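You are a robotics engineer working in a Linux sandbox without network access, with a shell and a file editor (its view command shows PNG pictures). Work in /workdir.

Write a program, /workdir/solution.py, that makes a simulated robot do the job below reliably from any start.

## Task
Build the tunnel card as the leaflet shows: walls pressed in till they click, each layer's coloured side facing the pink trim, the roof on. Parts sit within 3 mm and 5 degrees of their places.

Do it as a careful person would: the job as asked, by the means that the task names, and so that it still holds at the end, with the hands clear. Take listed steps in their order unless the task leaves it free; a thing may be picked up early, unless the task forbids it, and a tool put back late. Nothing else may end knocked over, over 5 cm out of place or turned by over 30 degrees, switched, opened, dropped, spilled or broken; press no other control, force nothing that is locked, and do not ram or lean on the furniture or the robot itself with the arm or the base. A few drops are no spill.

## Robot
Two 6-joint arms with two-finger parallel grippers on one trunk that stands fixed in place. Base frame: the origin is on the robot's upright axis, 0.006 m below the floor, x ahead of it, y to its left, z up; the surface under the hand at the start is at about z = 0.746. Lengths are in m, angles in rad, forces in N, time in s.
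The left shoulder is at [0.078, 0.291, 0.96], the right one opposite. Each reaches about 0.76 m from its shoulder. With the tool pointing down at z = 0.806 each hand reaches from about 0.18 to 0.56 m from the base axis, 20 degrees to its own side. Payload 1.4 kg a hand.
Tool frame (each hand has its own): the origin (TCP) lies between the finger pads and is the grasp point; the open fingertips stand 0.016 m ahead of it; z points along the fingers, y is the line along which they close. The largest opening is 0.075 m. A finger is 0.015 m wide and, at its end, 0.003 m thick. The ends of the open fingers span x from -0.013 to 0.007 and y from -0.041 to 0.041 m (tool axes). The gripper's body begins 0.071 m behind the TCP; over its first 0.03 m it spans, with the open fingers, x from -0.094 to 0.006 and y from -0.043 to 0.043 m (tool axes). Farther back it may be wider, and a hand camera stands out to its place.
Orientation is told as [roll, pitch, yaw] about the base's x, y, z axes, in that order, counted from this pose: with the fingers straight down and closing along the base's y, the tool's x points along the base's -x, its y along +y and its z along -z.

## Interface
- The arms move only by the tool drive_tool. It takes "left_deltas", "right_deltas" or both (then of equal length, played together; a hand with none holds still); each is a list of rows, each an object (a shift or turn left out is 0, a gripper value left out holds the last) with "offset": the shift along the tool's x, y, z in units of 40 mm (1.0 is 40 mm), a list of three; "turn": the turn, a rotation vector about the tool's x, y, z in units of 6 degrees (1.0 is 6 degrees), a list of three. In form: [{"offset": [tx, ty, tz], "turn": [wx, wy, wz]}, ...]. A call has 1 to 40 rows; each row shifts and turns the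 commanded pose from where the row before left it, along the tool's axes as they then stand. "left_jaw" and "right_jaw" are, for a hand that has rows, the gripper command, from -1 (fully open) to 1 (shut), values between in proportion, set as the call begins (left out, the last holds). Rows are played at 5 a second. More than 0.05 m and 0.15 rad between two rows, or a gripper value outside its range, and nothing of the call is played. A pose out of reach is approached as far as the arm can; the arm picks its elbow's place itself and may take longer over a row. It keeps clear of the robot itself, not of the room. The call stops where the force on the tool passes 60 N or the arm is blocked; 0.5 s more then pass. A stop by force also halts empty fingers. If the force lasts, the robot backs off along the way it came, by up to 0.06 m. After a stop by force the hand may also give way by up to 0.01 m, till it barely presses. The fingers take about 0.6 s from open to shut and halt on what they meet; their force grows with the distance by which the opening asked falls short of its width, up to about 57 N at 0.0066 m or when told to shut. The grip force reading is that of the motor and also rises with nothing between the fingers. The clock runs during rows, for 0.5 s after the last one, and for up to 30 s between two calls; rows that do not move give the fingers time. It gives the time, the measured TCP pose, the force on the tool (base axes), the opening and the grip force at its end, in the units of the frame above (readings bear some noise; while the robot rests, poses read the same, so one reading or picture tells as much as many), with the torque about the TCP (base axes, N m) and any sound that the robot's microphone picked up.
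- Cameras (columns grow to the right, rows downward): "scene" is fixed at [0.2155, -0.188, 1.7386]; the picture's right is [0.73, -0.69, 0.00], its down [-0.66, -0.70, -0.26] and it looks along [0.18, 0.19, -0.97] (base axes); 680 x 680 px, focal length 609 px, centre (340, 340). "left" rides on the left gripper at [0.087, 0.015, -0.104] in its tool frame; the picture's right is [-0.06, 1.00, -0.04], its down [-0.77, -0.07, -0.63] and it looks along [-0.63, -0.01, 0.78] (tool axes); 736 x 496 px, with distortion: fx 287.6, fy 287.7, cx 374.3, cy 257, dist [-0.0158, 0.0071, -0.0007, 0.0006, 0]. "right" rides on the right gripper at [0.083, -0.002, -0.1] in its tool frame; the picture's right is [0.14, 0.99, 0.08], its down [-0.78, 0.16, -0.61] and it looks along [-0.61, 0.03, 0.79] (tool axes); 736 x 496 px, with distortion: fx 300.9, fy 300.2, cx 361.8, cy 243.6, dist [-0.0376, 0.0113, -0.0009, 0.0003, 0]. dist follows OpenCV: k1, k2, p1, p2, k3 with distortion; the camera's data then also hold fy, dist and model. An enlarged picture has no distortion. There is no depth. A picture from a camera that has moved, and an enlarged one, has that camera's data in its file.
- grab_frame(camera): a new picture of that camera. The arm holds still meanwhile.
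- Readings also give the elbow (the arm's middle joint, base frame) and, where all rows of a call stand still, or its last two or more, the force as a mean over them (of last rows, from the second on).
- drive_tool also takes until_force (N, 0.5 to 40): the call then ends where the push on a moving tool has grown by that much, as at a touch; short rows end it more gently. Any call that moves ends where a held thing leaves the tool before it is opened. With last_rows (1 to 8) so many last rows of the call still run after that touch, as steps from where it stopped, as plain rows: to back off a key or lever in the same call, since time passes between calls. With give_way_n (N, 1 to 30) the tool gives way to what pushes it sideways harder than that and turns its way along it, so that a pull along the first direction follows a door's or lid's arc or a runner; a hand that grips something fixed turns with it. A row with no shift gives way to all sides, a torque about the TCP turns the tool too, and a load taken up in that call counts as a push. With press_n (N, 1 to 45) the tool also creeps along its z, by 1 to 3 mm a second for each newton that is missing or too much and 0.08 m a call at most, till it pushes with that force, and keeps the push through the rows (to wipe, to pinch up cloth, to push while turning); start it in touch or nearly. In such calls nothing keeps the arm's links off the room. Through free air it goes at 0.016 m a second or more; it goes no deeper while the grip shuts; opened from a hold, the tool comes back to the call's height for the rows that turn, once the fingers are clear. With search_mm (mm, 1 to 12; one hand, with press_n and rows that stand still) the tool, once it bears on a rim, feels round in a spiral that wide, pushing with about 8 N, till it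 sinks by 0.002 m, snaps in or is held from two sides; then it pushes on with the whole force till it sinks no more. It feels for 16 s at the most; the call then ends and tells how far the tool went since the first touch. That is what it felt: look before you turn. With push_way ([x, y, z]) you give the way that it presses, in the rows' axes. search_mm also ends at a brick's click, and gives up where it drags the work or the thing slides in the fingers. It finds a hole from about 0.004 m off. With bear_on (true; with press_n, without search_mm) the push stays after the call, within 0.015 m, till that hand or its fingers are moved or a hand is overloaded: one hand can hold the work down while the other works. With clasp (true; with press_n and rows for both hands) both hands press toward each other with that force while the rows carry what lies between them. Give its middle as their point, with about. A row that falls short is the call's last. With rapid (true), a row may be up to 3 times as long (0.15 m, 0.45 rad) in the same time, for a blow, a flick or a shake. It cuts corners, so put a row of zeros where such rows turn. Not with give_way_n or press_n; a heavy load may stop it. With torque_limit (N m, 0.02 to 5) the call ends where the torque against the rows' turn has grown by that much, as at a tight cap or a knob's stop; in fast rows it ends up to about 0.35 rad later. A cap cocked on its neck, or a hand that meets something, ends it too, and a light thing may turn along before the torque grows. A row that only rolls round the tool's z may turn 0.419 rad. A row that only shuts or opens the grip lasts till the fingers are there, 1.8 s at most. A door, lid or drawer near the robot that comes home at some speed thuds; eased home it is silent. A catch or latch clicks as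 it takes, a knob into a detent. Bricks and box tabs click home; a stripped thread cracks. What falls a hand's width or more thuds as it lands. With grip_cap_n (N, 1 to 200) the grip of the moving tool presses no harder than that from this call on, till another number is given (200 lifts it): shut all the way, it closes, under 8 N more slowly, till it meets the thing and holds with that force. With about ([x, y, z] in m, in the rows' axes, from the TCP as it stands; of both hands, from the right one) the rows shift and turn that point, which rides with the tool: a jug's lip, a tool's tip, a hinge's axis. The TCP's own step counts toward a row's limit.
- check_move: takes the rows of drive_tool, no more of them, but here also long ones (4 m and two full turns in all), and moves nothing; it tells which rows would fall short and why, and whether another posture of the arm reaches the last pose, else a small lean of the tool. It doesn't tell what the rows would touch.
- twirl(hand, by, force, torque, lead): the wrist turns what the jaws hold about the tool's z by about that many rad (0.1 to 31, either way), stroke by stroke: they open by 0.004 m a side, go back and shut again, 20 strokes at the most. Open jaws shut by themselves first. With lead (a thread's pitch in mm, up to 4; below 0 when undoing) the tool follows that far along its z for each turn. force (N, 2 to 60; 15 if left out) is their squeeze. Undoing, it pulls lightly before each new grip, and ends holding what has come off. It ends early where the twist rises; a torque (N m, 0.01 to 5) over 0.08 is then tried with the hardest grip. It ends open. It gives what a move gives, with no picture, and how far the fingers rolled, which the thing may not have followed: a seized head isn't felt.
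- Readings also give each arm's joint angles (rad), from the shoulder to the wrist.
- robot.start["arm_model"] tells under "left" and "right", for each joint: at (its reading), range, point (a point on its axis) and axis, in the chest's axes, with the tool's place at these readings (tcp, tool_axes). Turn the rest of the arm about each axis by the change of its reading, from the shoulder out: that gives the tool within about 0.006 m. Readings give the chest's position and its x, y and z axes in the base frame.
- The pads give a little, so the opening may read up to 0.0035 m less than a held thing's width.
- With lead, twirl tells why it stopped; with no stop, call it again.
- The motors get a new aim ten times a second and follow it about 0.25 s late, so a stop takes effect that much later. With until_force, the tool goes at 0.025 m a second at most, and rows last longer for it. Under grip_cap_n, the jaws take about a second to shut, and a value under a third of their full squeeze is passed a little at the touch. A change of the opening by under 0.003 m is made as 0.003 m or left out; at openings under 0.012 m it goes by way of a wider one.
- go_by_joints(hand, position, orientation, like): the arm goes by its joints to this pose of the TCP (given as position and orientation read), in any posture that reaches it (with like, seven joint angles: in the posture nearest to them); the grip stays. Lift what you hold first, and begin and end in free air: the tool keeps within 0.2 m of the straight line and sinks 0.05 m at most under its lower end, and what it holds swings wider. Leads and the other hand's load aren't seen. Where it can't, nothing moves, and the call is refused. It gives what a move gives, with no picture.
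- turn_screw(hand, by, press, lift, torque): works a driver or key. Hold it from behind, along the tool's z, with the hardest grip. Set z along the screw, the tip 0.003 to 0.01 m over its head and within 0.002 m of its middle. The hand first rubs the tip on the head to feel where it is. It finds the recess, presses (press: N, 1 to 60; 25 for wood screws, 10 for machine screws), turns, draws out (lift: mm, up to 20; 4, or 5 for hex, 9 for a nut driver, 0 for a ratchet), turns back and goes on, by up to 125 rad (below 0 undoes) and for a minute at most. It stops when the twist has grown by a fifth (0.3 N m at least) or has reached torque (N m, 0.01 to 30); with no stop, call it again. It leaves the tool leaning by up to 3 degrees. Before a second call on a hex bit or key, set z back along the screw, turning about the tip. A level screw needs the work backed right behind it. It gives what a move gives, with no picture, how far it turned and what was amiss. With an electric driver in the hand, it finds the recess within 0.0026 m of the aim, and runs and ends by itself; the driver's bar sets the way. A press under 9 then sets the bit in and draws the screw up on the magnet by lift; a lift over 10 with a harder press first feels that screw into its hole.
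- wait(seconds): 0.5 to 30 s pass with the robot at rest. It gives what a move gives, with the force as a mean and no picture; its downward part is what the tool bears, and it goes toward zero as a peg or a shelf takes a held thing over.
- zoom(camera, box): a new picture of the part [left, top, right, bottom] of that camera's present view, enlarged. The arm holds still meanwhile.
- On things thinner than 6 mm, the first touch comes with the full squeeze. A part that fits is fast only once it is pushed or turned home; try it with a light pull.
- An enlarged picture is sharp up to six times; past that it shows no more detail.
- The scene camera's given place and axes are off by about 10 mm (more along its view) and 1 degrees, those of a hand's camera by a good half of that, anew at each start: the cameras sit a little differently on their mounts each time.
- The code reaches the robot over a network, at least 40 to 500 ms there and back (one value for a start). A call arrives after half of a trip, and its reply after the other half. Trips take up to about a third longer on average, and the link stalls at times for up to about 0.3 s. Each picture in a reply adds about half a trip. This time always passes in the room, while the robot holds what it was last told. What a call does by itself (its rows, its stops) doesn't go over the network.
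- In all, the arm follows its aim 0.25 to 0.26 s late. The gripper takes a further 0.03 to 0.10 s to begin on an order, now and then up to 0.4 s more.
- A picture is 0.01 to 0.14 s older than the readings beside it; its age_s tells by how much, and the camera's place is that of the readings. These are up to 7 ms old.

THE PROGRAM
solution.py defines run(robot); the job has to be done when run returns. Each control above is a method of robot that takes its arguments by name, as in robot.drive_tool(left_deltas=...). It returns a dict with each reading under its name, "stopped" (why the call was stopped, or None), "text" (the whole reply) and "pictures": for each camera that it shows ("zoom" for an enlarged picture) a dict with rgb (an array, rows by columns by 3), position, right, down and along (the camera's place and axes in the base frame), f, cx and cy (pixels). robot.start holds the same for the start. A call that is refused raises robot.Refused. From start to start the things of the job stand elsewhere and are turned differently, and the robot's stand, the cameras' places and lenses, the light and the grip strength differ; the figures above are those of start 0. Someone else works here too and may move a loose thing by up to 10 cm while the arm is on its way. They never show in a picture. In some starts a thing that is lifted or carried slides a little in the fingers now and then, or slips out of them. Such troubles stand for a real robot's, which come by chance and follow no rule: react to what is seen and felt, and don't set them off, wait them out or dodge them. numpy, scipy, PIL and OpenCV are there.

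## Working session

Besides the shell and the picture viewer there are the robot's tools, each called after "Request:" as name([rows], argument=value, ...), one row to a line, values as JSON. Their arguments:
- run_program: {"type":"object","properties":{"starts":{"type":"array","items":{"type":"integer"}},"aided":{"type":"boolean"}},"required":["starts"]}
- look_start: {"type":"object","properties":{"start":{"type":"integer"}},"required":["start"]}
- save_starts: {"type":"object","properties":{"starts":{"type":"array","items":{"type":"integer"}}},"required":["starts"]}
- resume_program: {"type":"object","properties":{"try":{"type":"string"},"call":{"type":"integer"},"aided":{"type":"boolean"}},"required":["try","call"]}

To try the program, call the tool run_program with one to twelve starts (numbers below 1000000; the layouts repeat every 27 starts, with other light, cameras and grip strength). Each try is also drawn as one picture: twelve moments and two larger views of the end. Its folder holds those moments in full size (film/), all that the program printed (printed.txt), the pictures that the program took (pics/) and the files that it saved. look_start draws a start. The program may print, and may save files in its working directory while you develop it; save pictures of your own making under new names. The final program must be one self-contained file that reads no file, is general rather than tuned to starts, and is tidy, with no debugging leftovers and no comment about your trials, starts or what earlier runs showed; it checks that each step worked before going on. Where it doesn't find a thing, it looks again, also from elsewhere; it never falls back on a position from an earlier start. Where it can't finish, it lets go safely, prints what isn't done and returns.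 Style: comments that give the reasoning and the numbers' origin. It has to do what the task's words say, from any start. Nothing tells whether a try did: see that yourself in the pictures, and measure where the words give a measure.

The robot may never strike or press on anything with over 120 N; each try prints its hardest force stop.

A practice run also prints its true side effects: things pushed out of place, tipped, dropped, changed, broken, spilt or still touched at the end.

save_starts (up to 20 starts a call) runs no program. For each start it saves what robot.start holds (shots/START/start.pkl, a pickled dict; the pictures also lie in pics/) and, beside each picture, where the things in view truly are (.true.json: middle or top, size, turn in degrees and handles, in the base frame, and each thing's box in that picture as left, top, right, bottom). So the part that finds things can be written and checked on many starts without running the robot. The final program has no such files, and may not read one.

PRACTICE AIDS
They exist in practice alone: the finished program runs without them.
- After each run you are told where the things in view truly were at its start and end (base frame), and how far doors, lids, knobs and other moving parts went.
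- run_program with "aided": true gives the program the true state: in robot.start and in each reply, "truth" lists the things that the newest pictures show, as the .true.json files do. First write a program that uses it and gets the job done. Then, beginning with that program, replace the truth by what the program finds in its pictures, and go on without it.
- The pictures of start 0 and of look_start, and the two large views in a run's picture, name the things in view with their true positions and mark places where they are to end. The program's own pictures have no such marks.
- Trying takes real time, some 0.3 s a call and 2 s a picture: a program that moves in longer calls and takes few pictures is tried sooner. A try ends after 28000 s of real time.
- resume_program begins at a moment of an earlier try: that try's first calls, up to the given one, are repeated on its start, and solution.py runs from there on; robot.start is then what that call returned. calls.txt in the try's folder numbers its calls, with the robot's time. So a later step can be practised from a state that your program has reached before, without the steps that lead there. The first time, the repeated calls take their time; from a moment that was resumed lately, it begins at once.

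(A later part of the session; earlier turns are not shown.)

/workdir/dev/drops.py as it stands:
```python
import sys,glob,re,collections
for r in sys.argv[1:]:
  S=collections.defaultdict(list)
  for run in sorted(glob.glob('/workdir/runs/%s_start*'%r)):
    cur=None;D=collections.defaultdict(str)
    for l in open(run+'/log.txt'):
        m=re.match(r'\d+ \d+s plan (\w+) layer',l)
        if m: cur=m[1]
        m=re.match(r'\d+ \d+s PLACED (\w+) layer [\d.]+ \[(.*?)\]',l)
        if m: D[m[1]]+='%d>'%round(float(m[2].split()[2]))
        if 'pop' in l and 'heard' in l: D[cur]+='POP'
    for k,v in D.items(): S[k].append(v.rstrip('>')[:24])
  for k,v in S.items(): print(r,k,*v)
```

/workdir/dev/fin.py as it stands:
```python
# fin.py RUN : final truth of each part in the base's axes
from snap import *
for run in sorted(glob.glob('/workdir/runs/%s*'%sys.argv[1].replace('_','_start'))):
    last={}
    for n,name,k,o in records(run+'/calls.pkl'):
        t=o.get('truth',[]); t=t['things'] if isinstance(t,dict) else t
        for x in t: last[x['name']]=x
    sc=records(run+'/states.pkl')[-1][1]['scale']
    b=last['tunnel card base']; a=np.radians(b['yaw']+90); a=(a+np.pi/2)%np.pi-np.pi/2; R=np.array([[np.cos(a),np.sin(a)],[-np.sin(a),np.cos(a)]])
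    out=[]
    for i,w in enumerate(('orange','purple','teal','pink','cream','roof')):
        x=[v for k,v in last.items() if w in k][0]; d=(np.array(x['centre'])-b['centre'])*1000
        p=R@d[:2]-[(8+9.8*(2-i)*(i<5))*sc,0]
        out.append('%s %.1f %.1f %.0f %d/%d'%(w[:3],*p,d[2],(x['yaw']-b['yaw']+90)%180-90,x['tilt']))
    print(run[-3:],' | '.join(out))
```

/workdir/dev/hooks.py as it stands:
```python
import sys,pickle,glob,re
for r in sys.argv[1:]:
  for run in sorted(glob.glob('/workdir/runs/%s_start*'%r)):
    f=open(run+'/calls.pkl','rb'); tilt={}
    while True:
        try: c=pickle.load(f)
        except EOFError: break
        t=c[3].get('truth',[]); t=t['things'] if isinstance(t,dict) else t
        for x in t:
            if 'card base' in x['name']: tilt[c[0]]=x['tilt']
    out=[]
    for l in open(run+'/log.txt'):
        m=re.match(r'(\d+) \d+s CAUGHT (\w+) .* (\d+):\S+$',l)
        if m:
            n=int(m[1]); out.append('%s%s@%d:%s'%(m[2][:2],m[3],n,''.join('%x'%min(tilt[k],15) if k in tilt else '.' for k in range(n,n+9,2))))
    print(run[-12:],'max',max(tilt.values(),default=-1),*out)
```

Request:
run_program(starts=[124,128,151,148,149,172,180,152], aided=true)

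```text
start 124: the program ran to its end; ended at 884 s after 536 calls; force stops 0; side effects: none; picture: runs/098_start124/film.png
truly, at the start (base frame, m): orange sky layer middle [0.435, -0.304, 0.802], turned -95.0 degrees; purple hill layer middle [0.631, 0.058, 0.794], turned -95.0 degrees; teal tree layer middle [0.459, 0.072, 0.797], turned -95.0 degrees; pink tulip layer middle [0.517, -0.31, 0.8], turned -95.0 degrees; cream window layer middle [0.541, 0.065, 0.802], turned -95.0 degrees; tunnel card roof middle [0.602, -0.372, 0.771], turned 105.0 degrees; white grooved wall middle [0.572, 0.187, 0.809], turned 85.0 degrees; white grooved wall middle [0.463, -0.43, 0.809], turned 85.0 degrees; beech feed block middle [0.492, 0.633, 0.776], turned -114.0 degrees
truly, at the end (base frame, m): orange sky layer middle [0.52, -0.122, 0.813], turned -88.0 degrees; purple hill layer middle [0.51, -0.122, 0.806], turned -88.0 degrees; teal tree layer middle [0.501, -0.122, 0.809], turned -88.0 degrees; pink tulip layer middle [0.491, -0.123, 0.812], turned -88.0 degrees; cream window layer middle [0.482, -0.123, 0.814], turned -88.0 degrees; tunnel card roof middle [0.501, -0.122, 0.865], turned -88.0 degrees; white grooved wall middle [0.499, -0.06, 0.813], turned 91.0 degrees; white grooved wall middle [0.502, -0.185, 0.813], turned 91.0 degrees; tunnel card base middle [0.493, -0.123, 0.763], turned -88.0 degrees; blue project board middle [0.491, -0.123, 0.762], turned -89.0 degrees; beech feed block middle [0.492, 0.633, 0.776], turned -114.0 degrees
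The tunnel card is built.

start 128: the program ran to its end; ended at 764 s after 493 calls; force stops 0; side effects: none; picture: runs/098_start128/film.png
truly, at the start (base frame, m): orange sky layer middle [0.419, -0.248, 0.799], turned -87.0 degrees; purple hill layer middle [0.565, 0.135, 0.792], turned -87.0 degrees; teal tree layer middle [0.393, 0.125, 0.794], turned -87.0 degrees; pink tulip layer middle [0.503, -0.243, 0.798], turned -87.0 degrees; cream window layer middle [0.478, 0.13, 0.8], turned -87.0 degrees; tunnel card roof middle [0.593, -0.267, 0.769], turned -87.0 degrees; white grooved wall middle [0.489, 0.254, 0.807], turned 93.0 degrees; white grooved wall middle [0.466, -0.369, 0.807], turned 93.0 degrees; tunnel card base middle [0.489, -0.057, 0.761], turned -87.0 degrees; blue project board middle [0.487, -0.057, 0.76], turned -87.0 degrees
truly, at the end (base frame, m): orange sky layer middle [0.499, -0.06, 0.811], turned -89.0 degrees; purple hill layer middle [0.489, -0.06, 0.804], turned -89.0 degrees; teal tree layer middle [0.479, -0.059, 0.806], turned -89.0 degrees; pink tulip layer middle [0.47, -0.06, 0.81], turned -89.0 degrees; cream window layer middle [0.461, -0.06, 0.812], turned -89.0 degrees; tunnel card roof middle [0.48, -0.06, 0.862], turned -89.0 degrees; white grooved wall middle [0.479, 0.003, 0.811], turned 91.0 degrees; white grooved wall middle [0.48, -0.121, 0.811], turned 91.0 degrees; tunnel card base middle [0.472, -0.06, 0.761], turned -89.0 degrees; blue project board middle [0.471, -0.054, 0.76], turned -89.0 degrees
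The tunnel card is built.

start 151: the program ran to its end; ended at 753 s after 523 calls; force stops 0; side effects: none; picture: runs/098_start151/film.png
truly, at the start (base frame, m): orange sky layer middle [0.435, -0.304, 0.802], turned -95.0 degrees; purple hill layer middle [0.631, 0.058, 0.794], turned -95.0 degrees; teal tree layer middle [0.459, 0.072, 0.797], turned -95.0 degrees; pink tulip layer middle [0.517, -0.31, 0.8], turned -95.0 degrees; cream window layer middle [0.541, 0.065, 0.802], turned -95.0 degrees; tunnel card roof middle [0.602, -0.372, 0.771], turned 105.0 degrees; white grooved wall middle [0.572, 0.186, 0.809], turned 85.0 degrees; white grooved wall middle [0.463, -0.43, 0.809], turned 85.0 degrees; tunnel card base middle [0.529, -0.123, 0.763], turned -95.0 degrees; blue project board middle [0.527, -0.123, 0.762], turned -95.0 degrees
truly, at the end (base frame, m): orange sky layer middle [0.52, -0.13, 0.813], turned -89.0 degrees; purple hill layer middle [0.51, -0.13, 0.806], turned -89.0 degrees; teal tree layer middle [0.501, -0.13, 0.809], turned -89.0 degrees; pink tulip layer middle [0.491, -0.13, 0.812], turned -89.0 degrees; cream window layer middle [0.482, -0.131, 0.814], turned -89.0 degrees; tunnel card roof middle [0.501, -0.131, 0.865], turned -89.0 degrees; white grooved wall middle [0.499, -0.068, 0.813], turned 91.0 degrees; white grooved wall middle [0.502, -0.192, 0.813], turned 91.0 degrees; tunnel card base middle [0.493, -0.13, 0.763], turned -89.0 degrees; blue project board middle [0.492, -0.123, 0.762], turned -89.0 degrees
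The tunnel card is built.

start 148: the program ran to its end; ended at 750 s after 453 calls; force stops 0; side effects: none; picture: runs/098_start148/film.png
truly, at the start (base frame, m): orange sky layer middle [0.307, -0.314, 0.8], turned -94.0 degrees; purple hill layer middle [0.5, 0.045, 0.793], turned -94.0 degrees; teal tree layer middle [0.329, 0.057, 0.795], turned -94.0 degrees; pink tulip layer middle [0.39, -0.32, 0.799], turned -94.0 degrees; cream window layer middle [0.412, 0.051, 0.801], turned -94.0 degrees; tunnel card roof middle [0.459, -0.375, 0.769], turned 69.0 degrees; white grooved wall middle [0.44, 0.171, 0.807], turned 86.0 degrees; white grooved wall middle [0.342, -0.412, 0.807], turned 82.0 degrees; tunnel card base middle [0.4, -0.135, 0.762], turned -94.0 degrees; blue project board middle [0.399, -0.134, 0.761], turned -94.0 degrees; beech feed block middle [0.369, 0.649, 0.774], turned -87.0 degrees; black hand wheel middle [0.528, 0.624, 0.79], turned -109.0 degrees; black bearing clamp middle [0.4, 0.729, 0.756], turned -91.0 degrees; tunnel card leaflet middle [0.693, -0.119, 0.881], turned -93.0 degrees; silver bearing block middle [0.404, 0.779, 0.767], turned -94.0 degrees; parts rest middle [0.535, 0.714, 0.76], turned -94.0 degrees
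truly, at the end (base frame, m): orange sky layer middle [0.427, -0.139, 0.812], turned -94.0 degrees; purple hill layer middle [0.417, -0.137, 0.804], turned -94.0 degrees; teal tree layer middle [0.408, -0.136, 0.807], turned -94.0 degrees; pink tulip layer middle [0.398, -0.136, 0.81], turned -94.0 degrees; cream window layer middle [0.388, -0.136, 0.812], turned -94.0 degrees; tunnel card roof middle [0.407, -0.137, 0.863], turned 86.0 degrees; white grooved wall middle [0.412, -0.076, 0.811], turned 86.0 degrees; white grooved wall middle [0.403, -0.198, 0.811], turned 86.0 degrees; tunnel card base middle [0.4, -0.136, 0.762], turned -94.0 degrees; blue project board middle [0.399, -0.134, 0.761], turned -94.0 degrees; beech feed block middle [0.369, 0.649, 0.774], turned -87.0 degrees
The tunnel card is built.

start 149: the program ran to its end; ended at 638 s after 466 calls; force stops 0; side effects: none; picture: runs/098_start149/film.png
truly, at the start (base frame, m): orange sky layer middle [0.449, -0.263, 0.786], turned -90.0 degrees; purple hill layer middle [0.607, 0.101, 0.779], turned -90.0 degrees; teal tree layer middle [0.44, 0.1, 0.781], turned -90.0 degrees; pink tulip layer middle [0.529, -0.263, 0.785], turned -90.0 degrees; cream window layer middle [0.522, 0.1, 0.787], turned -90.0 degrees; tunnel card roof middle [0.605, -0.302, 0.757], turned -65.0 degrees; white grooved wall middle [0.539, 0.22, 0.793], turned 90.0 degrees; white grooved wall middle [0.496, -0.355, 0.793], turned 93.0 degrees; tunnel card base middle [0.524, -0.081, 0.749], turned -90.0 degrees; blue project board middle [0.522, -0.081, 0.748], turned -90.0 degrees; beech feed block middle [0.443, 0.731, 0.763], turned -93.0 degrees; black bearing clamp middle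 [0.455, 0.779, 0.744], turned -86.0 degrees
truly, at the end (base frame, m): orange sky layer middle [0.533, -0.08, 0.798], turned -85.0 degrees; purple hill layer middle [0.523, -0.08, 0.791], turned -85.0 degrees; teal tree layer middle [0.514, -0.081, 0.793], turned -85.0 degrees; pink tulip layer middle [0.504, -0.082, 0.796], turned -85.0 degrees; cream window layer middle [0.496, -0.082, 0.798], turned -85.0 degrees; tunnel card roof middle [0.514, -0.082, 0.848], turned 95.0 degrees; white grooved wall middle [0.509, -0.021, 0.797], turned 94.0 degrees; white grooved wall middle [0.519, -0.141, 0.797], turned 95.0 degrees; tunnel card base middle [0.506, -0.082, 0.749], turned -85.0 degrees; blue project board middle [0.505, -0.083, 0.748], turned -87.0 degrees
The tunnel card is built.

start 172: the program ran to its end; ended at 661 s after 447 calls; force stops 0; side effects: none; picture: runs/098_start172/film.png
truly, at the start (base frame, m): orange sky layer middle [0.403, -0.275, 0.792], turned -90.0 degrees; purple hill layer middle [0.56, 0.076, 0.785], turned -90.0 degrees; teal tree layer middle [0.399, 0.076, 0.788], turned -90.0 degrees; pink tulip layer middle [0.482, -0.275, 0.791], turned -90.0 degrees; cream window layer middle [0.476, 0.076, 0.793], turned -90.0 degrees; tunnel card roof middle [0.566, -0.302, 0.764], turned 90.0 degrees; white grooved wall middle [0.496, 0.166, 0.799], turned 98.0 degrees; white grooved wall middle [0.441, -0.39, 0.799], turned 90.0 degrees; tunnel card base middle [0.479, -0.099, 0.756], turned -90.0 degrees; blue project board middle [0.478, -0.099, 0.755], turned -90.0 degrees
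truly, at the end (base frame, m): orange sky layer middle [0.506, -0.103, 0.803], turned -90.0 degrees; purple hill layer middle [0.497, -0.103, 0.796], turned -91.0 degrees; teal tree layer middle [0.488, -0.102, 0.799], turned -90.0 degrees; pink tulip layer middle [0.479, -0.103, 0.802], turned -91.0 degrees; cream window layer middle [0.469, -0.103, 0.804], turned -91.0 degrees; tunnel card roof middle [0.488, -0.103, 0.852], turned -91.0 degrees; white grooved wall middle [0.488, -0.045, 0.803], turned 89.0 degrees; white grooved wall middle [0.487, -0.161, 0.803], turned 89.0 degrees; tunnel card base middle [0.48, -0.103, 0.756], turned -91.0 degrees; blue project board middle [0.478, -0.099, 0.755], turned -90.0 degrees
The tunnel card is built.

start 180: the program ran to its end; ended at 729 s after 517 calls; force stops 0; side effects: none; picture: runs/098_start180/film.png
truly, at the start (base frame, m): orange sky layer middle [0.459, -0.114, 0.798], turned -85.0 degrees; purple hill layer middle [0.588, 0.261, 0.791], turned -85.0 degrees; teal tree layer middle [0.423, 0.246, 0.794], turned -85.0 degrees; pink tulip layer middle [0.541, -0.106, 0.797], turned -85.0 degrees; cream window layer middle [0.502, 0.253, 0.799], turned -85.0 degrees; tunnel card roof middle [0.625, -0.15, 0.769], turned 97.0 degrees; white grooved wall middle [0.511, 0.373, 0.806], turned 95.0 degrees; white grooved wall middle [0.524, -0.204, 0.806], turned 82.0 degrees; tunnel card base middle [0.521, 0.073, 0.761], turned -85.0 degrees; blue project board middle [0.519, 0.073, 0.76], turned -85.0 degrees
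truly, at the end (base frame, m): orange sky layer middle [0.513, 0.069, 0.81], turned -86.0 degrees; purple hill layer middle [0.504, 0.069, 0.803], turned -86.0 degrees; teal tree layer middle [0.495, 0.069, 0.805], turned -86.0 degrees; pink tulip layer middle [0.486, 0.067, 0.808], turned -86.0 degrees; cream window layer middle [0.476, 0.067, 0.81], turned -86.0 degrees; tunnel card roof middle [0.494, 0.068, 0.859], turned 94.0 degrees; white grooved wall middle [0.49, 0.128, 0.809], turned 94.0 degrees; white grooved wall middle [0.499, 0.009, 0.809], turned 94.0 degrees; tunnel card base middle [0.487, 0.068, 0.761], turned -86.0 degrees; blue project board middle [0.485, 0.07, 0.76], turned -85.0 degrees
The tunnel card is built.

start 152: the program ran to its end; ended at 562 s after 445 calls; force stops 0; side effects: none; picture: runs/098_start152/film.png
truly, at the start (base frame, m): orange sky layer middle [0.329, -0.18, 0.785], turned -93.0 degrees; purple hill layer middle [0.507, 0.168, 0.778], turned -93.0 degrees; teal tree layer middle [0.344, 0.176, 0.781], turned -93.0 degrees; pink tulip layer middle [0.409, -0.184, 0.784], turned -93.0 degrees; cream window layer middle [0.422, 0.172, 0.786], turned -93.0 degrees; tunnel card roof middle [0.493, -0.241, 0.756], turned 72.0 degrees; white grooved wall middle [0.448, 0.288, 0.792], turned 87.0 degrees; white grooved wall middle [0.361, -0.299, 0.792], turned 87.0 degrees; tunnel card base middle [0.416, -0.006, 0.749], turned -93.0 degrees; blue project board middle [0.414, -0.006, 0.748], turned -93.0 degrees; tunnel card leaflet middle [0.676, 0.045, 0.868], turned -94.0 degrees
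truly, at the end (base frame, m): orange sky layer middle [0.442, -0.009, 0.796], turned -93.0 degrees; purple hill layer middle [0.432, -0.009, 0.789], turned -93.0 degrees; teal tree layer middle [0.424, -0.008, 0.792], turned -93.0 degrees; pink tulip layer middle [0.414, -0.007, 0.795], turned -93.0 degrees; cream window layer middle [0.405, -0.008, 0.797], turned -93.0 degrees; tunnel card roof middle [0.423, -0.009, 0.845], turned 87.0 degrees; white grooved wall middle [0.426, 0.05, 0.796], turned 87.0 degrees; white grooved wall middle [0.421, -0.067, 0.796], turned 87.0 degrees; tunnel card base middle [0.416, -0.008, 0.749], turned -93.0 degrees; blue project board middle [0.414, -0.006, 0.748], turned -93.0 degrees
The tunnel card is built.
```

```bash
cd /workdir/dev && python3 drops.py 098; python3 hooks.py 098; python3 fin.py 098 | cut -c1-220
```

```text
098 orange 0 0 0 1 1 0 0 0
098 purple 0 0 0 0 0 0 0 0
098 teal 0 0 0 0 0 0 0 0
098 pink 0 0 0 0 0 0 0 0
098 cream 0 0 0 0 0 0 0 0
098_start124 max 0
098_start128 max 0 te56@248:00000 pi67@325:00000
098_start148 max 0
098_start149 max 0
098_start151 max 0 te84@300:00000
098_start152 max 0
098_start172 max 0
098_start180 max 0
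124 ora -0.4 0.1 50 0/0 | pur -0.6 0.4 43 0/0 | tea 0.1 0.7 46 0/0 | pin -0.2 0.1 49 0/0 | cre 0.5 0.4 51 0/0 | roo 0.1 0.7 102 0/0
128 ora -0.2 -0.5 50 0/0 | pur -0.5 -0.3 43 0/0 | tea -0.9 0.9 45 0/1 | pin -0.2 0.0 49 0/0 | cre 0.4 0.2 51 0/0 | roo 0.1 -0.1 101 0/0
148 ora 0.1 -1.1 50 0/0 | pur -0.4 0.2 42 0/0 | tea 0.2 0.6 45 0/0 | pin -0.2 -0.1 48 0/0 | cre -0.6 -0.8 50 0/0 | roo -0.8 -0.5 101 0/0
149 ora 0.6 -0.4 49 0/0 | pur 0.1 0.5 42 0/0 | tea 0.4 0.3 44 0/0 | pin -0.3 0.2 47 0/0 | cre 1.1 0.9 49 0/0 | roo 0.3 -0.7 99 0/0
151 ora -0.4 -0.5 50 0/0 | pur -0.7 -0.3 43 0/0 | tea 0.1 -0.1 46 0/1 | pin -0.2 0.0 49 0/0 | cre 0.5 -0.8 51 0/0 | roo 0.0 -1.1 102 0/0
152 ora 0.1 0.4 47 0/0 | pur -0.7 -0.2 40 0/0 | tea 0.5 0.4 43 0/0 | pin -0.4 0.9 46 0/0 | cre -0.1 -0.6 48 0/0 | roo -0.5 -0.6 96 0/0
172 ora 0.4 0.5 47 1/0 | pur 0.5 0.3 40 0/0 | tea 0.6 1.1 43 1/0 | pin 0.7 -0.0 46 0/0 | cre -0.2 -0.2 48 0/0 | roo 0.6 0.1 96 0/0
180 ora -0.3 -0.8 49 0/0 | pur 0.1 -0.2 42 0/0 | tea 0.4 0.4 44 0/1 | pin 0.6 -0.9 47 0/0 | cre 0.0 -0.2 49 0/0 | roo -0.6 -0.5 98 0/0
```

```bash
cd /workdir && cp -r src src_098 && cat src/d_vision.py
```

```text
# ---------------------------------------------------------------------------------------------
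# Seeing. The parts' edges are laid over the pictures and the poses of parts and cameras are
# adjusted till they agree. The board is the reference, so no reading of the arms enters.
# ---------------------------------------------------------------------------------------------

WIDE, NARROW = (9, 6, 4, 2.5, 1.5), (4, 2.5, 1.5)       # how far (px) edges are sought, in turn


def best(results):
    return max(results, key=lambda result: result[0])


def rigid(y, z):
    """Lists, for each way in which a body bends, how far (mm) it takes a point along x."""
    return []


class Body:
    """Something with a pose on the board, and with what is expected of that pose."""

    def __init__(self, T, shape=None, name=""):
        self.shape, self.name = shape, name
        self.expect(T, 5, 3)

    def expect(self, T, mm, degrees, pivot=np.eye(4), bends=rigid):
        """Start from T, which may be off by so much along and about the body's own axes, or
        those of a pivot on it. The slack's columns are these six steps and the likely bends."""
        self.T = self.expected = T
        self.bends, self.bend = bends, np.zeros(len(bends(0, 0)))
        sizes = np.r_[np.broadcast_to(mm, 3), np.broadcast_to(degrees, 3) * DEG]
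        self.slack = block_diag(motion(pivot, np.zeros(3)) * sizes, np.eye(len(self.bend)))

    def bending(self, points):
        return np.reshape(self.bends(*points.T[1:]), (len(self.bend), len(points))).T

    def bent(self, points):
        return points + np.outer(self.bending(points) @ self.bend, (1, 0, 0))


class View(Body):
    """A picture, freed of its distortion, and its camera's pose (x right, y down, z ahead)."""

    def __init__(self, T, data):
        super().__init__(T)
        rgb, self.f = data["rgb"], np.array([data["f"], data.get("fy", data["f"])])
        self.centre = np.array([data["cx"], data["cy"]]) - 0.5      # counted from pixel middles
        self.size = np.array(rgb.shape[1::-1])
        self.usable = np.zeros(rgb.shape[:2], np.uint8)
        self.usable[4:-4, 4:-4] = 1
        if data.get("dist") is not None:
            K = np.diag([*self.f, 1.0])
            K[:2, 2] = self.centre
            u, v = cv2.initUndistortRectifyMap(K, np.array(data["dist"], float), None, K,
                                               tuple(self.size), cv2.CV_32F)
            rgb = cv2.remap(rgb, u, v, cv2.INTER_CUBIC, borderMode=cv2.BORDER_REPLICATE)
            self.usable &= cv2.remap(self.usable, u, v, cv2.INTER_NEAREST)
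        self.rgb = cv2.GaussianBlur(rgb.astype(np.float32), (0, 0), 0.6)
        self.edge_maps, self.sure = {}, False       # sure: the board has been made out in it
        self.src = data.get("src")  # DEV

    def project(self, p):
        return p[..., :2] / np.maximum(p[..., 2:], 5) * self.f + self.centre

    def pixel(self, uv):
        """Row and column; what lies outside falls on the rim, which is never usable."""
        uv = np.clip(uv + 0.5, 0, self.size - 1).astype(np.intp)
        return uv[..., 1], uv[..., 0]

    def cover(self, centres, radii):
        """Leave out where these balls are seen: the robot is in the way there."""
        centres = carry(inverse(self.T), centres)
        ahead = centres[:, 2] > radii + 15
        centres, radii = centres[ahead], radii[ahead]
        sizes = self.f[0] * (radii + 2) * np.linalg.norm(centres, axis=1) / centres[:, 2] ** 2
        for (u, v), size in zip(self.project(centres), sizes):
            cv2.circle(self.usable, (int(u), int(v)), int(size), 0, -1)

    def edge_map(self, blur):
        """For eight directions, how near each pixel is to a clear edge across that direction."""
        if blur not in self.edge_maps:
            smooth = cv2.GaussianBlur(self.rgb, (0, 0), 0.8)
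            gx, gy = (cv2.Sobel(smooth, cv2.CV_32F, *d, scale=1 / 8) for d in ((1, 0), (0, 1)))
            a, b = (gx * gx - gy * gy).sum(2), (2 * gx * gy).sum(2)
            power = np.hypot(a, b)
            layers = []
            for angle in np.arange(8) * np.pi / 4:
                along = np.maximum((a * np.cos(angle) + b * np.sin(angle)) / (power + 60), 0)
                near = cv2.dilate(np.float32(along ** 2 * self.usable), np.ones((blur | 1,) * 2))
                layers.append(cv2.GaussianBlur(near, (0, 0), blur / 2))
            layers = np.stack(layers, 2)
            self.edge_maps[blur] = (layers - 0.5 * layers.mean(2, keepdims=True)) \
                * self.usable[..., None]
        return self.edge_maps[blur]


def hidden(points, eye, bodies):
    """Which points (board axes) have one of the bodies between them and the eye."""
    ray = unit(eye - points)
    result = np.zeros(len(points), bool)
    for body in bodies:
        p = carry(inverse(body.T), points)[:, None]
        d = 1 / (ray @ body.T[:3, :3] + 1e-9)[:, None]
        a = (body.shape.boxes[:, :3] + 0.05 - p) * d
        b = (body.shape.boxes[:, 3:] - 0.05 - p) * d
        enter, leave = np.minimum(a, b).max(2), np.maximum(a, b).min(2)
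        short = enter < np.linalg.norm(eye - points, axis=1)[:, None]
        result |= ((enter < leave) & (leave > 0) & short).any(1)
    return result


def edge_points(body, view, bodies, gap=7):
    """Points every few pixels on the body's visible edges: place in the body's axes, the
    edge's normal in the picture, and the edge's number."""
    e = body.shape.edges
    M = inverse(view.T) @ body.T
    eye = inverse(M)[:3, 3]
    run = e[:, 3:6] - e[:, :3]
    length = np.linalg.norm(run, axis=1)
    # Points are laid densely in space and then thinned to even gaps in the picture.
    count = np.ceil(length / np.clip(length / 40, 0.6, 2.5)).astype(int)
    which = np.repeat(np.arange(len(e)), count)
    first = np.cumsum(count) - count
    dp = (run / count[:, None])[which]
    p = e[which, :3] + dp * (np.arange(len(which)) - first[which] + 0.5)[:, None]
    pc = carry(M, p)
    uv = view.project(pc)
    duv = view.project(carry(M, p + dp / 2)) - view.project(carry(M, p - dp / 2))
    pixels = np.minimum(np.linalg.norm(duv, axis=1), 50)
    gone = np.cumsum(pixels)
    gone -= (gone - pixels)[first][which]
    left = gone[first + count - 1][which] - gone
    gaps = gap * (1 + 1.5 * e[which, 12:].any(1))
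    keep = np.floor((gone - left) / 2 / gaps) > np.floor(((gone - left) / 2 - pixels) / gaps)
    keep &= (np.minimum(gone - pixels / 2, left + pixels / 2) > 1.5) & (pc[:, 2] > 20)
    keep &= view.usable[view.pixel(uv)] > 0
    p, uv, normal, which = p[keep], uv[keep], unit(duv[keep, ::-1] * [1, -1]), which[keep]
    sight = unit(eye - p)
    keep = np.maximum((sight * e[which, 6:9]).sum(1), (sight * e[which, 9:12]).sum(1)) > 0.03
    apart = view.project(carry(M, p + e[which, 13:] * [1, 0, 0])) - uv
    keep &= (e[which, 13] == 0) | (np.abs((apart * normal).sum(1)) > 2)
    keep[keep] = ~hidden(carry(body.T, p[keep]), view.T[:3, 3], bodies)
    return p[keep], normal[keep], which[keep]


def find_edges(view, uv, normal, line, reach):
    """How far along its normal the picture's edge lies from each point, and how clear it is."""
    s = np.arange(-reach - 4, reach + 4.1, 0.5)
    along = normal[:, ::-1] * [-1, 1]
    profile = 0
    for side in (-1.3, 0, 1.3):
        at = uv + along * side * (1 + line[:, None])
        at = np.float32(at[:, None] + normal[:, None] * s[:, None])
        profile += cv2.remap(view.rgb, at[..., 0], at[..., 1], cv2.INTER_CUBIC,
                             borderMode=cv2.BORDER_REPLICATE) / 3
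    # An edge is a step in colour; a grid line is brighter than both its sides.
    step = np.linalg.norm(profile[:, 6:-2] - profile[:, 2:-6], axis=2) / 2
    grey = profile.mean(2)
    ridge = 2 * (grey[:, 4:-4] - (grey[:, :-8] + grey[:, 8:]) / 2)
    ridge = np.where(np.abs(grey[:, :-8] - grey[:, 8:]) < 20, ridge, 0)
    strength, s = np.where(line[:, None] > 0, ridge, step), s[5:-5]
    before, here, after = strength[:, :-2], strength[:, 1:-1], strength[:, 2:]
    clear = np.maximum(here, 0) ** 2 / (here ** 2 + 8 ** 2)
    merit = (here >= before) * (here > after) * clear * np.maximum(here, 0) ** 0.3
    peak = np.arange(len(uv)), (merit * np.exp(-(s / reach) ** 2)).argmax(1)
    before, here, after = before[peak], here[peak], after[peak]
    shift = s[peak[1]] + 0.25 * (after - before) / np.maximum(2 * here - before - after, 1e-3)
    return shift, clear[peak] * (merit[peak] > 0)


def slopes(body, view, points):
    """Where these points lie in the picture, and how far (px) a step of the body or of the
    camera moves them across their edges."""
    p, normal = body.bent(points[0]), points[1]
    M = inverse(view.T) @ body.T
    pc = carry(M, p)
    g = normal * view.f / pc[:, 2:]
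    g = np.c_[g, -(g * pc[:, :2]).sum(1) / pc[:, 2]]
    gb = g @ M[:3, :3]
    return (view.project(pc), np.c_[gb, np.cross(p, gb), gb[:, :1] * body.bending(p)],
            -np.c_[g, np.cross(pc, g)])


def importance(by_body, slack):
    """Weights for edge points, larger for the few that alone fix some direction of the pose."""
    J = by_body @ slack
    leverage = (J @ np.linalg.inv(J.T @ J + 100 * np.eye(len(slack))) * J).sum(1)
    return 0.5 + 0.5 * leverage * len(J) / (leverage.sum() + 1e-9)


def fit(views, bodies, matched, free, reaches=(6, 4, 2.5, 1.5)):
    """Adjust the poses of the free bodies and views till the edges of the matched bodies lie
    on those in the pictures. Gives, for each matched body, the share of its edges found."""
    ends = np.cumsum([len(b.slack) for b in free])
    slot = {b: slice(end - len(b.slack), end) for b, end in zip(free, ends)}
    hold = block_diag(*(np.linalg.inv(b.slack @ b.slack.T) for b in free))
    for reach in reaches:
        groups = [(b, v, edge_points(b, v, bodies)) for b in matched for v in views]
        groups = [group for group in groups if len(group[2][0])]
        if not groups:
            return dict.fromkeys([*matched, "all"], 0.0)
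        for _ in range(2):
            columns, own = [], {b: [b.slack[:0]] for b in matched}
            for body, view, points in groups:
                uv, by_body, by_view = slopes(body, view, points)
                line = body.shape.edges[points[2], 12]
                rows = np.zeros((len(uv), len(hold)))
                for thing, change in ((body, by_body), (view, by_view)):
                    if thing in slot:
                        rows[:, slot[thing]] = change
                columns.append((rows, np.where(line, -1, matched.index(body)),
                                *find_edges(view, uv, points[1], line, reach)))
                own[body].append(by_body[line == 0])
            J, owner, shift, clear = map(np.concatenate, zip(*columns))
            back = np.concatenate([np.r_[step_between(b.T, b.expected), -b.bend] for b in free])
            step = np.zeros(len(hold))
            # Far-off matches lose their say. Neighbouring points err alike, so each one is
            # counted as good to a pixel only.
            for width in np.array([1, 0.7, 0.5, 0.4, 0.4]) * reach:
                weight = clear / (1 + ((shift - J @ step) / width) ** 2) ** 2
                step = np.linalg.solve(J.T @ (J * weight[:, None]) + hold,
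                                       J.T @ (weight * shift) + hold @ back)
            for body in free:
                body.T = stepped(body.T, step[slot[body]][:6])
                body.bend = body.bend + step[slot[body]][6:]
    found = (np.abs(shift - J @ step) < 1) & (clear > 0.3)
    shares = {"all": found[owner >= 0].sum() / ((owner >= 0).sum() + 20)}
    for i, body in enumerate(matched):
        weight = importance(np.vstack(own[body]), body.slack)
        shares[body] = weight @ found[owner == i] / (weight.sum() + 5)
    return shares


def colours(view):
    """Hue (degrees) and saturation (0 to 1) of each pixel."""
    hsv = cv2.cvtColor(cv2.GaussianBlur(view.rgb, (0, 0), 1) + 4, cv2.COLOR_RGB2HSV)
    return hsv[..., 0], hsv[..., 1]


def place_by_colour(view, bodies, mm, degrees, random):
    """A first rough pose of a camera that may be far off: try many poses of the board, keep
    those that lay its blue top and pink trim best on these colours, and narrow in on them."""
    hue, saturation = colours(view)
    blue = (np.abs(hue - 224) < 24) * np.clip((saturation - 0.17) / 0.1, 0, 1)
    pink = (np.abs((hue + 20) % 360 - 180) > 155) * np.clip((saturation - 0.25) / 0.15, 0, 1)
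    maps = np.float32(np.dstack([2 * blue - 1, 2 * pink - 1]) * view.usable[..., None])
    x, y = (g.ravel() for g in np.meshgrid(np.arange(-175, 176, 17.5), np.arange(-385, 386, 17.5)))
    on_board = (np.abs(x) < 150) & (np.abs(y) < 360)
    on_base = (np.abs(x - 2) < 42) & (np.abs(y) < 78)
    tops = np.r_[bodies[0].shape.boxes, bodies[1].shape.boxes]
    tops = np.c_[(tops[:, :2] + tops[:, 3:5]) / 2, tops[:, 5]]
    trim = [(-31, y, 12) for y in range(-63, 64, 7)]
    points = np.r_[np.c_[x, y, 12 * on_base], tops, trim]
    # The base, the holders and the trim are small but they alone fix the board's long axis.
    weight = np.r_[np.where(on_base, -3, 2 * on_board - 1), [-2] * len(tops), [3] * len(trim)]
    channel = np.r_[[0] * (len(x) + len(tops)), [1] * len(trim)]
    start, mean = inverse(view.T), np.zeros(6)
    spread = np.diag(np.r_[np.broadcast_to(mm, 3), np.broadcast_to(degrees, 3) * DEG] ** 2)
    for blur in (9, 7, 5, 4, 3, 3, 2, 2, 2, 1.5, 1.5, 1.5):
        seen = ~hidden(points, view.T[:3, 3], bodies)
        steps = random.multivariate_normal(mean, spread, 3000 if blur > 6 else 700)
        turns = start[:3, :3] @ Rotation.from_rotvec(steps[:, 3:]).as_matrix()
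        p = points[seen] @ turns.transpose(0, 2, 1) + carry(start, steps[:, :3])[:, None]
        value = cv2.GaussianBlur(maps, (0, 0), blur)[(*view.pixel(view.project(p)),
                                                      channel[seen])]
        good = steps[np.argsort(value @ weight[seen])[-40:]]
        spread = 1.5 * np.cov(good.T) + 0.2 * np.outer(good.mean(0) - mean, good.mean(0) - mean)
        mean = good.mean(0)
        view.T = inverse(stepped(start, mean))


def edge_scores(body, views, bodies, poses, blur, bends=np.zeros((1, 0)), most=140):
    """How well the body's edges, as now visible, would lie on edges at each of these poses."""
    total, count = np.zeros(len(poses)), 20
    for view in views:
        points = edge_points(body, view, bodies, gap=4)
        weight = np.cumsum(importance(slopes(body, view, points)[1], body.slack))
        chosen = np.searchsorted(weight, np.arange(0, len(weight) - 0.5, max(len(weight) / most, 1)))
        p, normal = points[0][chosen], points[1][chosen]
        way = np.rint(np.arctan2(normal[:, 1], normal[:, 0]) / np.pi * 8).astype(int) % 8
        M = np.float32(inverse(view.T) @ poses)
        at = np.float32(p) @ M[:, :3, :3].transpose(0, 2, 1) + M[:, None, :3, 3]
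        if bends.size:
            at += np.float32(bends @ body.bending(p).T)[..., None] * M[:, None, :3, 0]
        total += view.edge_map(blur)[(*view.pixel(view.project(at)), way)].sum(1)
        count += len(p)
    return total / count


def search(body, views, bodies, random, blurs=(8, 6, 4, 3, 2, 2)):
    """Move the body to where its edges fit best within its slack: for errors too large for fit."""
    mean, spread = np.zeros(len(body.slack)), body.slack @ body.slack.T
    body.T = body.expected
    for blur in blurs:
        steps = random.multivariate_normal(mean, spread, 1500)
        poses = np.tile(np.eye(4), (len(steps), 1, 1))
        poses[:, :3, :3] = Rotation.from_rotvec(steps[:, 3:6]).as_matrix()
        poses[:, :3, 3] = steps[:, :3]
        score = edge_scores(body, views, bodies, body.expected @ poses, blur, steps[:, 6:])
        score -= 0.002 * (np.linalg.solve(body.slack, steps.T) ** 2).sum(0)
        good = steps[np.argsort(score)[-40:]]
        mean, spread = good.mean(0), 1.7 * np.cov(good.T)
        body.T, body.bend = stepped(body.expected, good[-1, :6]), good[-1, 6:]


def locate(body, views, bodies, random, enough=0.8, searches=2):
    """Fit a body where it is expected; if that leaves edges unexplained, search round it for a
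    clearly better fit."""
    results = [(fit(views, bodies, [body], [body], NARROW)[body], body.T, body.bend)]
    for blurs in [(3, 2, 2)] + [(6, 4, 3, 2, 2)] * (searches - 1):
        if best(results)[0] < enough:
            search(body, views, bodies, random, blurs)
            found = fit(views, bodies, [body], [body], NARROW)[body]
            results.append((found - 0.01, body.T, body.bend))
    found, body.T, body.bend = best(results)
    LOG('  locate', body.name, np.array([r[0] for r in results]), SIX(body.T), SIX(inverse(body.expected) @ body.T))  # DEV
    return found


def hunt(body, views, bodies, starts, shifts):
    """Look for a body at each of these poses, moved by each of these shifts."""
    leads, results = [], []
    for T in starts:
        body.expect(T, 3, 3)
        poses = np.tile(T, (len(shifts), 1, 1))
        poses[:, :3, 3] += shifts
        score = edge_scores(body, views, bodies, poses, 3)
        leads.append((score.max(), poses[score.argmax()]))
    for score, T in sorted(leads, key=lambda lead: -lead[0])[:5]:
        body.expect(T, 3, 3)
        results.append((fit(views, bodies, [body], [body], NARROW)[body], body.T))
        LOG('  hunt', body.name, score, results[-1][0], SIX(body.T))  # DEV
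    found, body.T = best(results)
    return found


def all_round(poses, radius, degrees):
    """Starts and shifts for a hunt on level ground round these poses."""
    marks, fine = np.arange(-(radius // 50), radius // 50 + 1) * 50, np.arange(-24, 25, 3.0)
    return ([shifted(turned(T, yaw * DEG * UP), (x, y, 0))
             for T, x, y, yaw in product(poses, marks, marks, range(-degrees, degrees + 1, 6))],
            list(product(fine, fine, [0])))
```

```bash
cd /workdir && ls runs/065_start125 runs/014_start16 | head -30; cat runs/065_start125/printed.txt | tail -5; grep -nE "TROUBLE|plan|closed" runs/065_start125/log.txt | cut -c1-160; grep -l "not in the fingers" runs/*/printed.txt; cat dev/log.py
```

```text
runs/014_start16:
calls.pkl
calls.txt
film
film.png
log.txt
pics
printed.txt
snaps.pkl
solution.py

runs/065_start125:
calls.pkl
calls.txt
film
film.png
log.txt
pics
printed.txt
snaps.pkl
solution.py
states.pkl
  File "solution.py", line 1220, in seek
    if found < 0.6: raise ValueError('lost')  # DEV
                    ^^^^^^^^^^^^^^^^^^^^^^^^
ValueError: lost

72:26 44s plan left wall 2.627 left (-2 0 86|t0 to-0)
77:33 66s closed 10.7 [-1.73 -0.42 -0.54 -0.14 -0.27  0.06]
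120:69 114s plan right wall 2.247 right (-2 0 86|t0 to-0)
125:77 133s closed 10.7 [-0.25 -0.8   0.74 -0.01  0.09  0.08]
128:79 138s TROUBLE the right arm was stopped in row 9 (right hand): the held thing left the tool; the commanded pose is now the measured one
runs/026_start0/printed.txt
import pickle, time, traceback
np.set_printoptions(precision=2, suppress=True, linewidth=250)
DEV = dict(calls=0, t=0.0, n=0)
def LOG(*a):
    with open('log.txt', 'a') as f:
        print('%d %.0fs' % (DEV['calls'], DEV['t']), *[round(float(x), 3) if isinstance(x, (float, np.floating)) else x for x in a], file=f)
def SIX(T): return step_between(np.eye(4), T) / [1, 1, 1, DEG, DEG, DEG]
def SNAP(tag, views, bodies):
    DEV['n'] += 1
    with open('snaps.pkl', 'ab') as f:
        pickle.dump(dict(tag=tag, call=DEV['calls'], views=[(v.T, [(v.src, np.packbits(v.usable))]) for v in views], bodies=[(b.name, b.T) for b in bodies]), f)
class Spy:
    def __init__(s, robot): s.r = robot; s.start = robot.start; s.Refused = robot.Refused
    def __getattr__(s, name):
        def call(**k):
            if 'cell' in DEV:
                with open('states.pkl', 'ab') as f: pickle.dump((DEV['calls'], STATE(DEV['cell'])), f)
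            DEV['calls'] += 1
            o = getattr(s.r, name)(**k)
            DEV['t'] = o.get('time', DEV['t'])
            for c, d in o.get('pictures', {}).items(): d['src'] = '%03d_%s' % (DEV['calls'], c)
            if name not in ('zoom', 'grab_frame'):
                extra = [l for l in o['text'].split('\n') if not l.startswith(('time', 'left_', 'right_', 'chest', 'left joints', 'right joints'))]
                if extra or o['stopped']: LOG('  TEXT', extra, o['stopped'])
            with open('calls.pkl', 'ab') as f: pickle.dump((DEV['calls'], name, k, {a: b for a, b in o.items() if a != 'pictures'}), f)
            return o
        return call
def GR(G): return '(%.0f %.0f %.0f|t%.0f to%.0f%s)' % (*G[:3, 3], np.degrees(np.arccos(np.clip(-G[2, 2], -1, 1))), np.degrees(np.arctan2(-G[1, 0], -G[0, 0])), ' flip' if G[2, 0] > 0.01 else '')
def STATE(cell):
    return dict(stand=cell.stand, scale=cell.scale, base=cell.base.T, sight=[(a.name, q, T) for a, q, T in cell.sightings],
                arms=[dict({k: getattr(a, k) for k in ('mount', 'command', 'errors', 'rest', 'grip')}, held=a.held and a.held.name) for a in cell.arms],
                parts=[(p.kind, p.name, p.T, p.place, p.placed, p.clicked, p.arm and p.arm.name, p.grasp and tuple(p.grasp)) for p in cell.parts])
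def RESTORE(cell, s):
    cell.stand, cell.scale, cell.base.T = s['stand'], s['scale'], s['base']; cell.parts = []
    cell.sightings = [(cell.arms[a == 'right'], q, T) for a, q, T in s['sight']]
    for kind, name, T, place, placed, *more in s['parts']:
        p = Part(kind, name, (0, 0, 0), place[:3, 3]); p.T, p.placed = T, placed; cell.parts.append(p)
        if more: p.clicked, p.arm = more[0], more[1] and cell.arms[more[1] == 'right']
        p.grasp = Grasp(*more[2]) if len(more) > 2 and more[2] else p.grasps[6] if kind == 'wall' else None
        if kind == 'layer': p.shape, p.colour = [(layer_shape(l[1]), l[2]) for l in LAYERS if l[0] in name][0]
    for a, d in zip(cell.arms, s['arms']):
        vars(a).update(d); a.held = next((p for p in cell.parts if p.name == d['held']), None)
        if a.held: a.held.arm = a
        for p in cell.parts:
            if p.arm is a and d.get('grasp') and not p.placed: p.grasp = Grasp(*d['grasp'])
```

```bash
cd /workdir && sed -n 118,150p runs/065_start125/log.txt | cut -c1-220; grep -n "left the tool" runs/*/log.txt | cut -c1-200; cd dev; cat tr.py; python3 tr.py 065_125 74 100 wall | cut -c1-250
```

```text
69 114s   scan [0.86 0.8 ]
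69 114s PLACED left wall 0.83 [-0.02 -0.14 -0.17 -0.15  0.1   0.1 ] base [-0.46  0.05 -0.05] bow 0.061
69 114s plan right wall 2.247 right (-2 0 86|t0 to-0)
69 114s travel left 24 0 [-156.29  323.48  262.41]
70 121s travel right 24 2 [ -42.03 -315.05  146.03]
72 125s glance right 0.931 [-0.78  0.42  1.23  0.04  0.14  0.39] 0.938
72 125s   locate right wall [0.88] [ -39.94 -314.94    0.02   -0.03   -0.12    0.04] [-0.04  0.26 -0.01  0.04 -0.06  0.2 ]
77 133s closed 10.7 [-0.25 -0.8   0.74 -0.01  0.09  0.08]
78 135s travel right 24 2 [  7.63 -62.95 125.29]
79 138s   TEXT ['stopped in row 9 (right hand): the held thing left the tool; the commanded pose is now the measured one'] stopped in row 9 (right hand): the held thing left the tool; the commanded pose is now the measur
79 138s TROUBLE the right arm was stopped in row 9 (right hand): the held thing left the tool; the commanded pose is now the measured one
82 142s travel left 24 0 [-156.29  323.36  262.36]
83 143s travel right 24 2 [-127.36 -318.75  263.09]
84 146s travel right 24 0 [-154.15 -282.6   230.34]
86 148s glance right 0.706 [-0.69  0.08 -0.1  -0.01  0.08 -0.13] 0.938
86 148s travel right 24 0 [-161.52 -227.06  203.08]
88 150s glance right 0.887 [ 0.54  0.04 -0.21 -0.02 -0.24 -0.02] 0.938
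88 150s travel right 24 0 [-121.17 -355.68  211.78]
90 153s glance right 0.841 [ 0.87 -0.74  2.2  -0.13  0.18  0.  ] 0.938
90 153s   hunt right wall 0.137 0.336 [  38.95 -219.09    1.28   -0.05    1.71   30.47]
90 153s   hunt right wall 0.131 0.249 [ -39.61 -299.32    0.27    0.6     0.67   33.87]
90 153s   hunt right wall 0.126 0.24 [ -39.54 -300.52    0.15   -1.02    2.51   32.2 ]
90 153s   hunt right wall 0.122 0.25 [  91.34 -181.18   -0.3    -0.69   -0.3    18.64]
90 153s   hunt right wall 0.12 0.272 [ -40.36 -295.31    0.03    0.58    0.58   16.69]
90 153s Traceback (most recent call last):
  File "solution.py", line 1862, in run
    try: return build(cell)  # DEV
                ~~~~~^^^^^^
  File "solution.py", line 1847, in build
    going = going and missing and persist(cell, install, missing[0], remedy=recover)
                                  ~~~~~~~^^^^^^^^^^^^^^^^^^^^^^^^^^^^^^^^^^^^^^^^^^^
  File "solution.py", line 1833, in persist
    remedy(cell, *arguments)
runs/014_start16/log.txt:93:66 112s   TEXT ['heard: thud', 'stopped in row 25 (right hand): the held thing left the tool; the commanded pose is now the measured one'] stopped in row 25 (right hand): t
runs/014_start16/log.txt:94:66 112s TROUBLE the right arm was stopped in row 25 (right hand): the held thing left the tool; the commanded pose is now the measured one
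runs/055_start107/log.txt:522:298 420s   TEXT ['stopped in row 6 (right hand): the held thing left the tool; the commanded pose is now the measured one'] stopped in row 6 (right hand): the held thing 
runs/055_start107/log.txt:523:298 420s TROUBLE the right arm was stopped in row 6 (right hand): the held thing left the tool; the commanded pose is now the measured one
runs/065_start125/log.txt:127:79 138s   TEXT ['stopped in row 9 (right hand): the held thing left the tool; the commanded pose is now the measured one'] stopped in row 9 (right hand): the held thing l
runs/065_start125/log.txt:128:79 138s TROUBLE the right arm was stopped in row 9 (right hand): the held thing left the tool; the commanded pose is now the measured one
# tr.py RUN first last names... : truth along the calls
import sys,pickle,glob
r=sys.argv[1]; run=sorted(glob.glob('/workdir/runs/'+(r.replace('_','_start') if '_' in r else '*_start'+r)))[-1]; f=open(run+'/calls.pkl','rb'); last=None
while True:
    try: c=pickle.load(f)
    except EOFError: break
    if int(sys.argv[2])<=c[0]<=int(sys.argv[3]) and 'truth' in c[3]:
        t=c[3]['truth']; t=t['things'] if isinstance(t,dict) else t
        s=' | '.join('%s %s y%d t%d z%s'%(n,[round(v*1000) for v in x['centre']],x['yaw'],x['tilt'],[round(v*1000) for v in x['foot_top_z']]) for n in sys.argv[4:] for x in t if n in x['name'])
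        if s!=last: print(c[0],c[1][:5],s)
        last=s
74 drive wall [426, 52, 796] y87 t0 z[747, 845] | wall [361, -299, 792] y87 t0 z[743, 842]
78 drive wall [426, 52, 796] y87 t0 z[747, 845] | wall [361, -299, 808] y87 t1 z[758, 857]
79 drive wall [426, 52, 796] y87 t0 z[747, 845] | wall [366, -351, 754] y-89 t106 z[735, 773]
```

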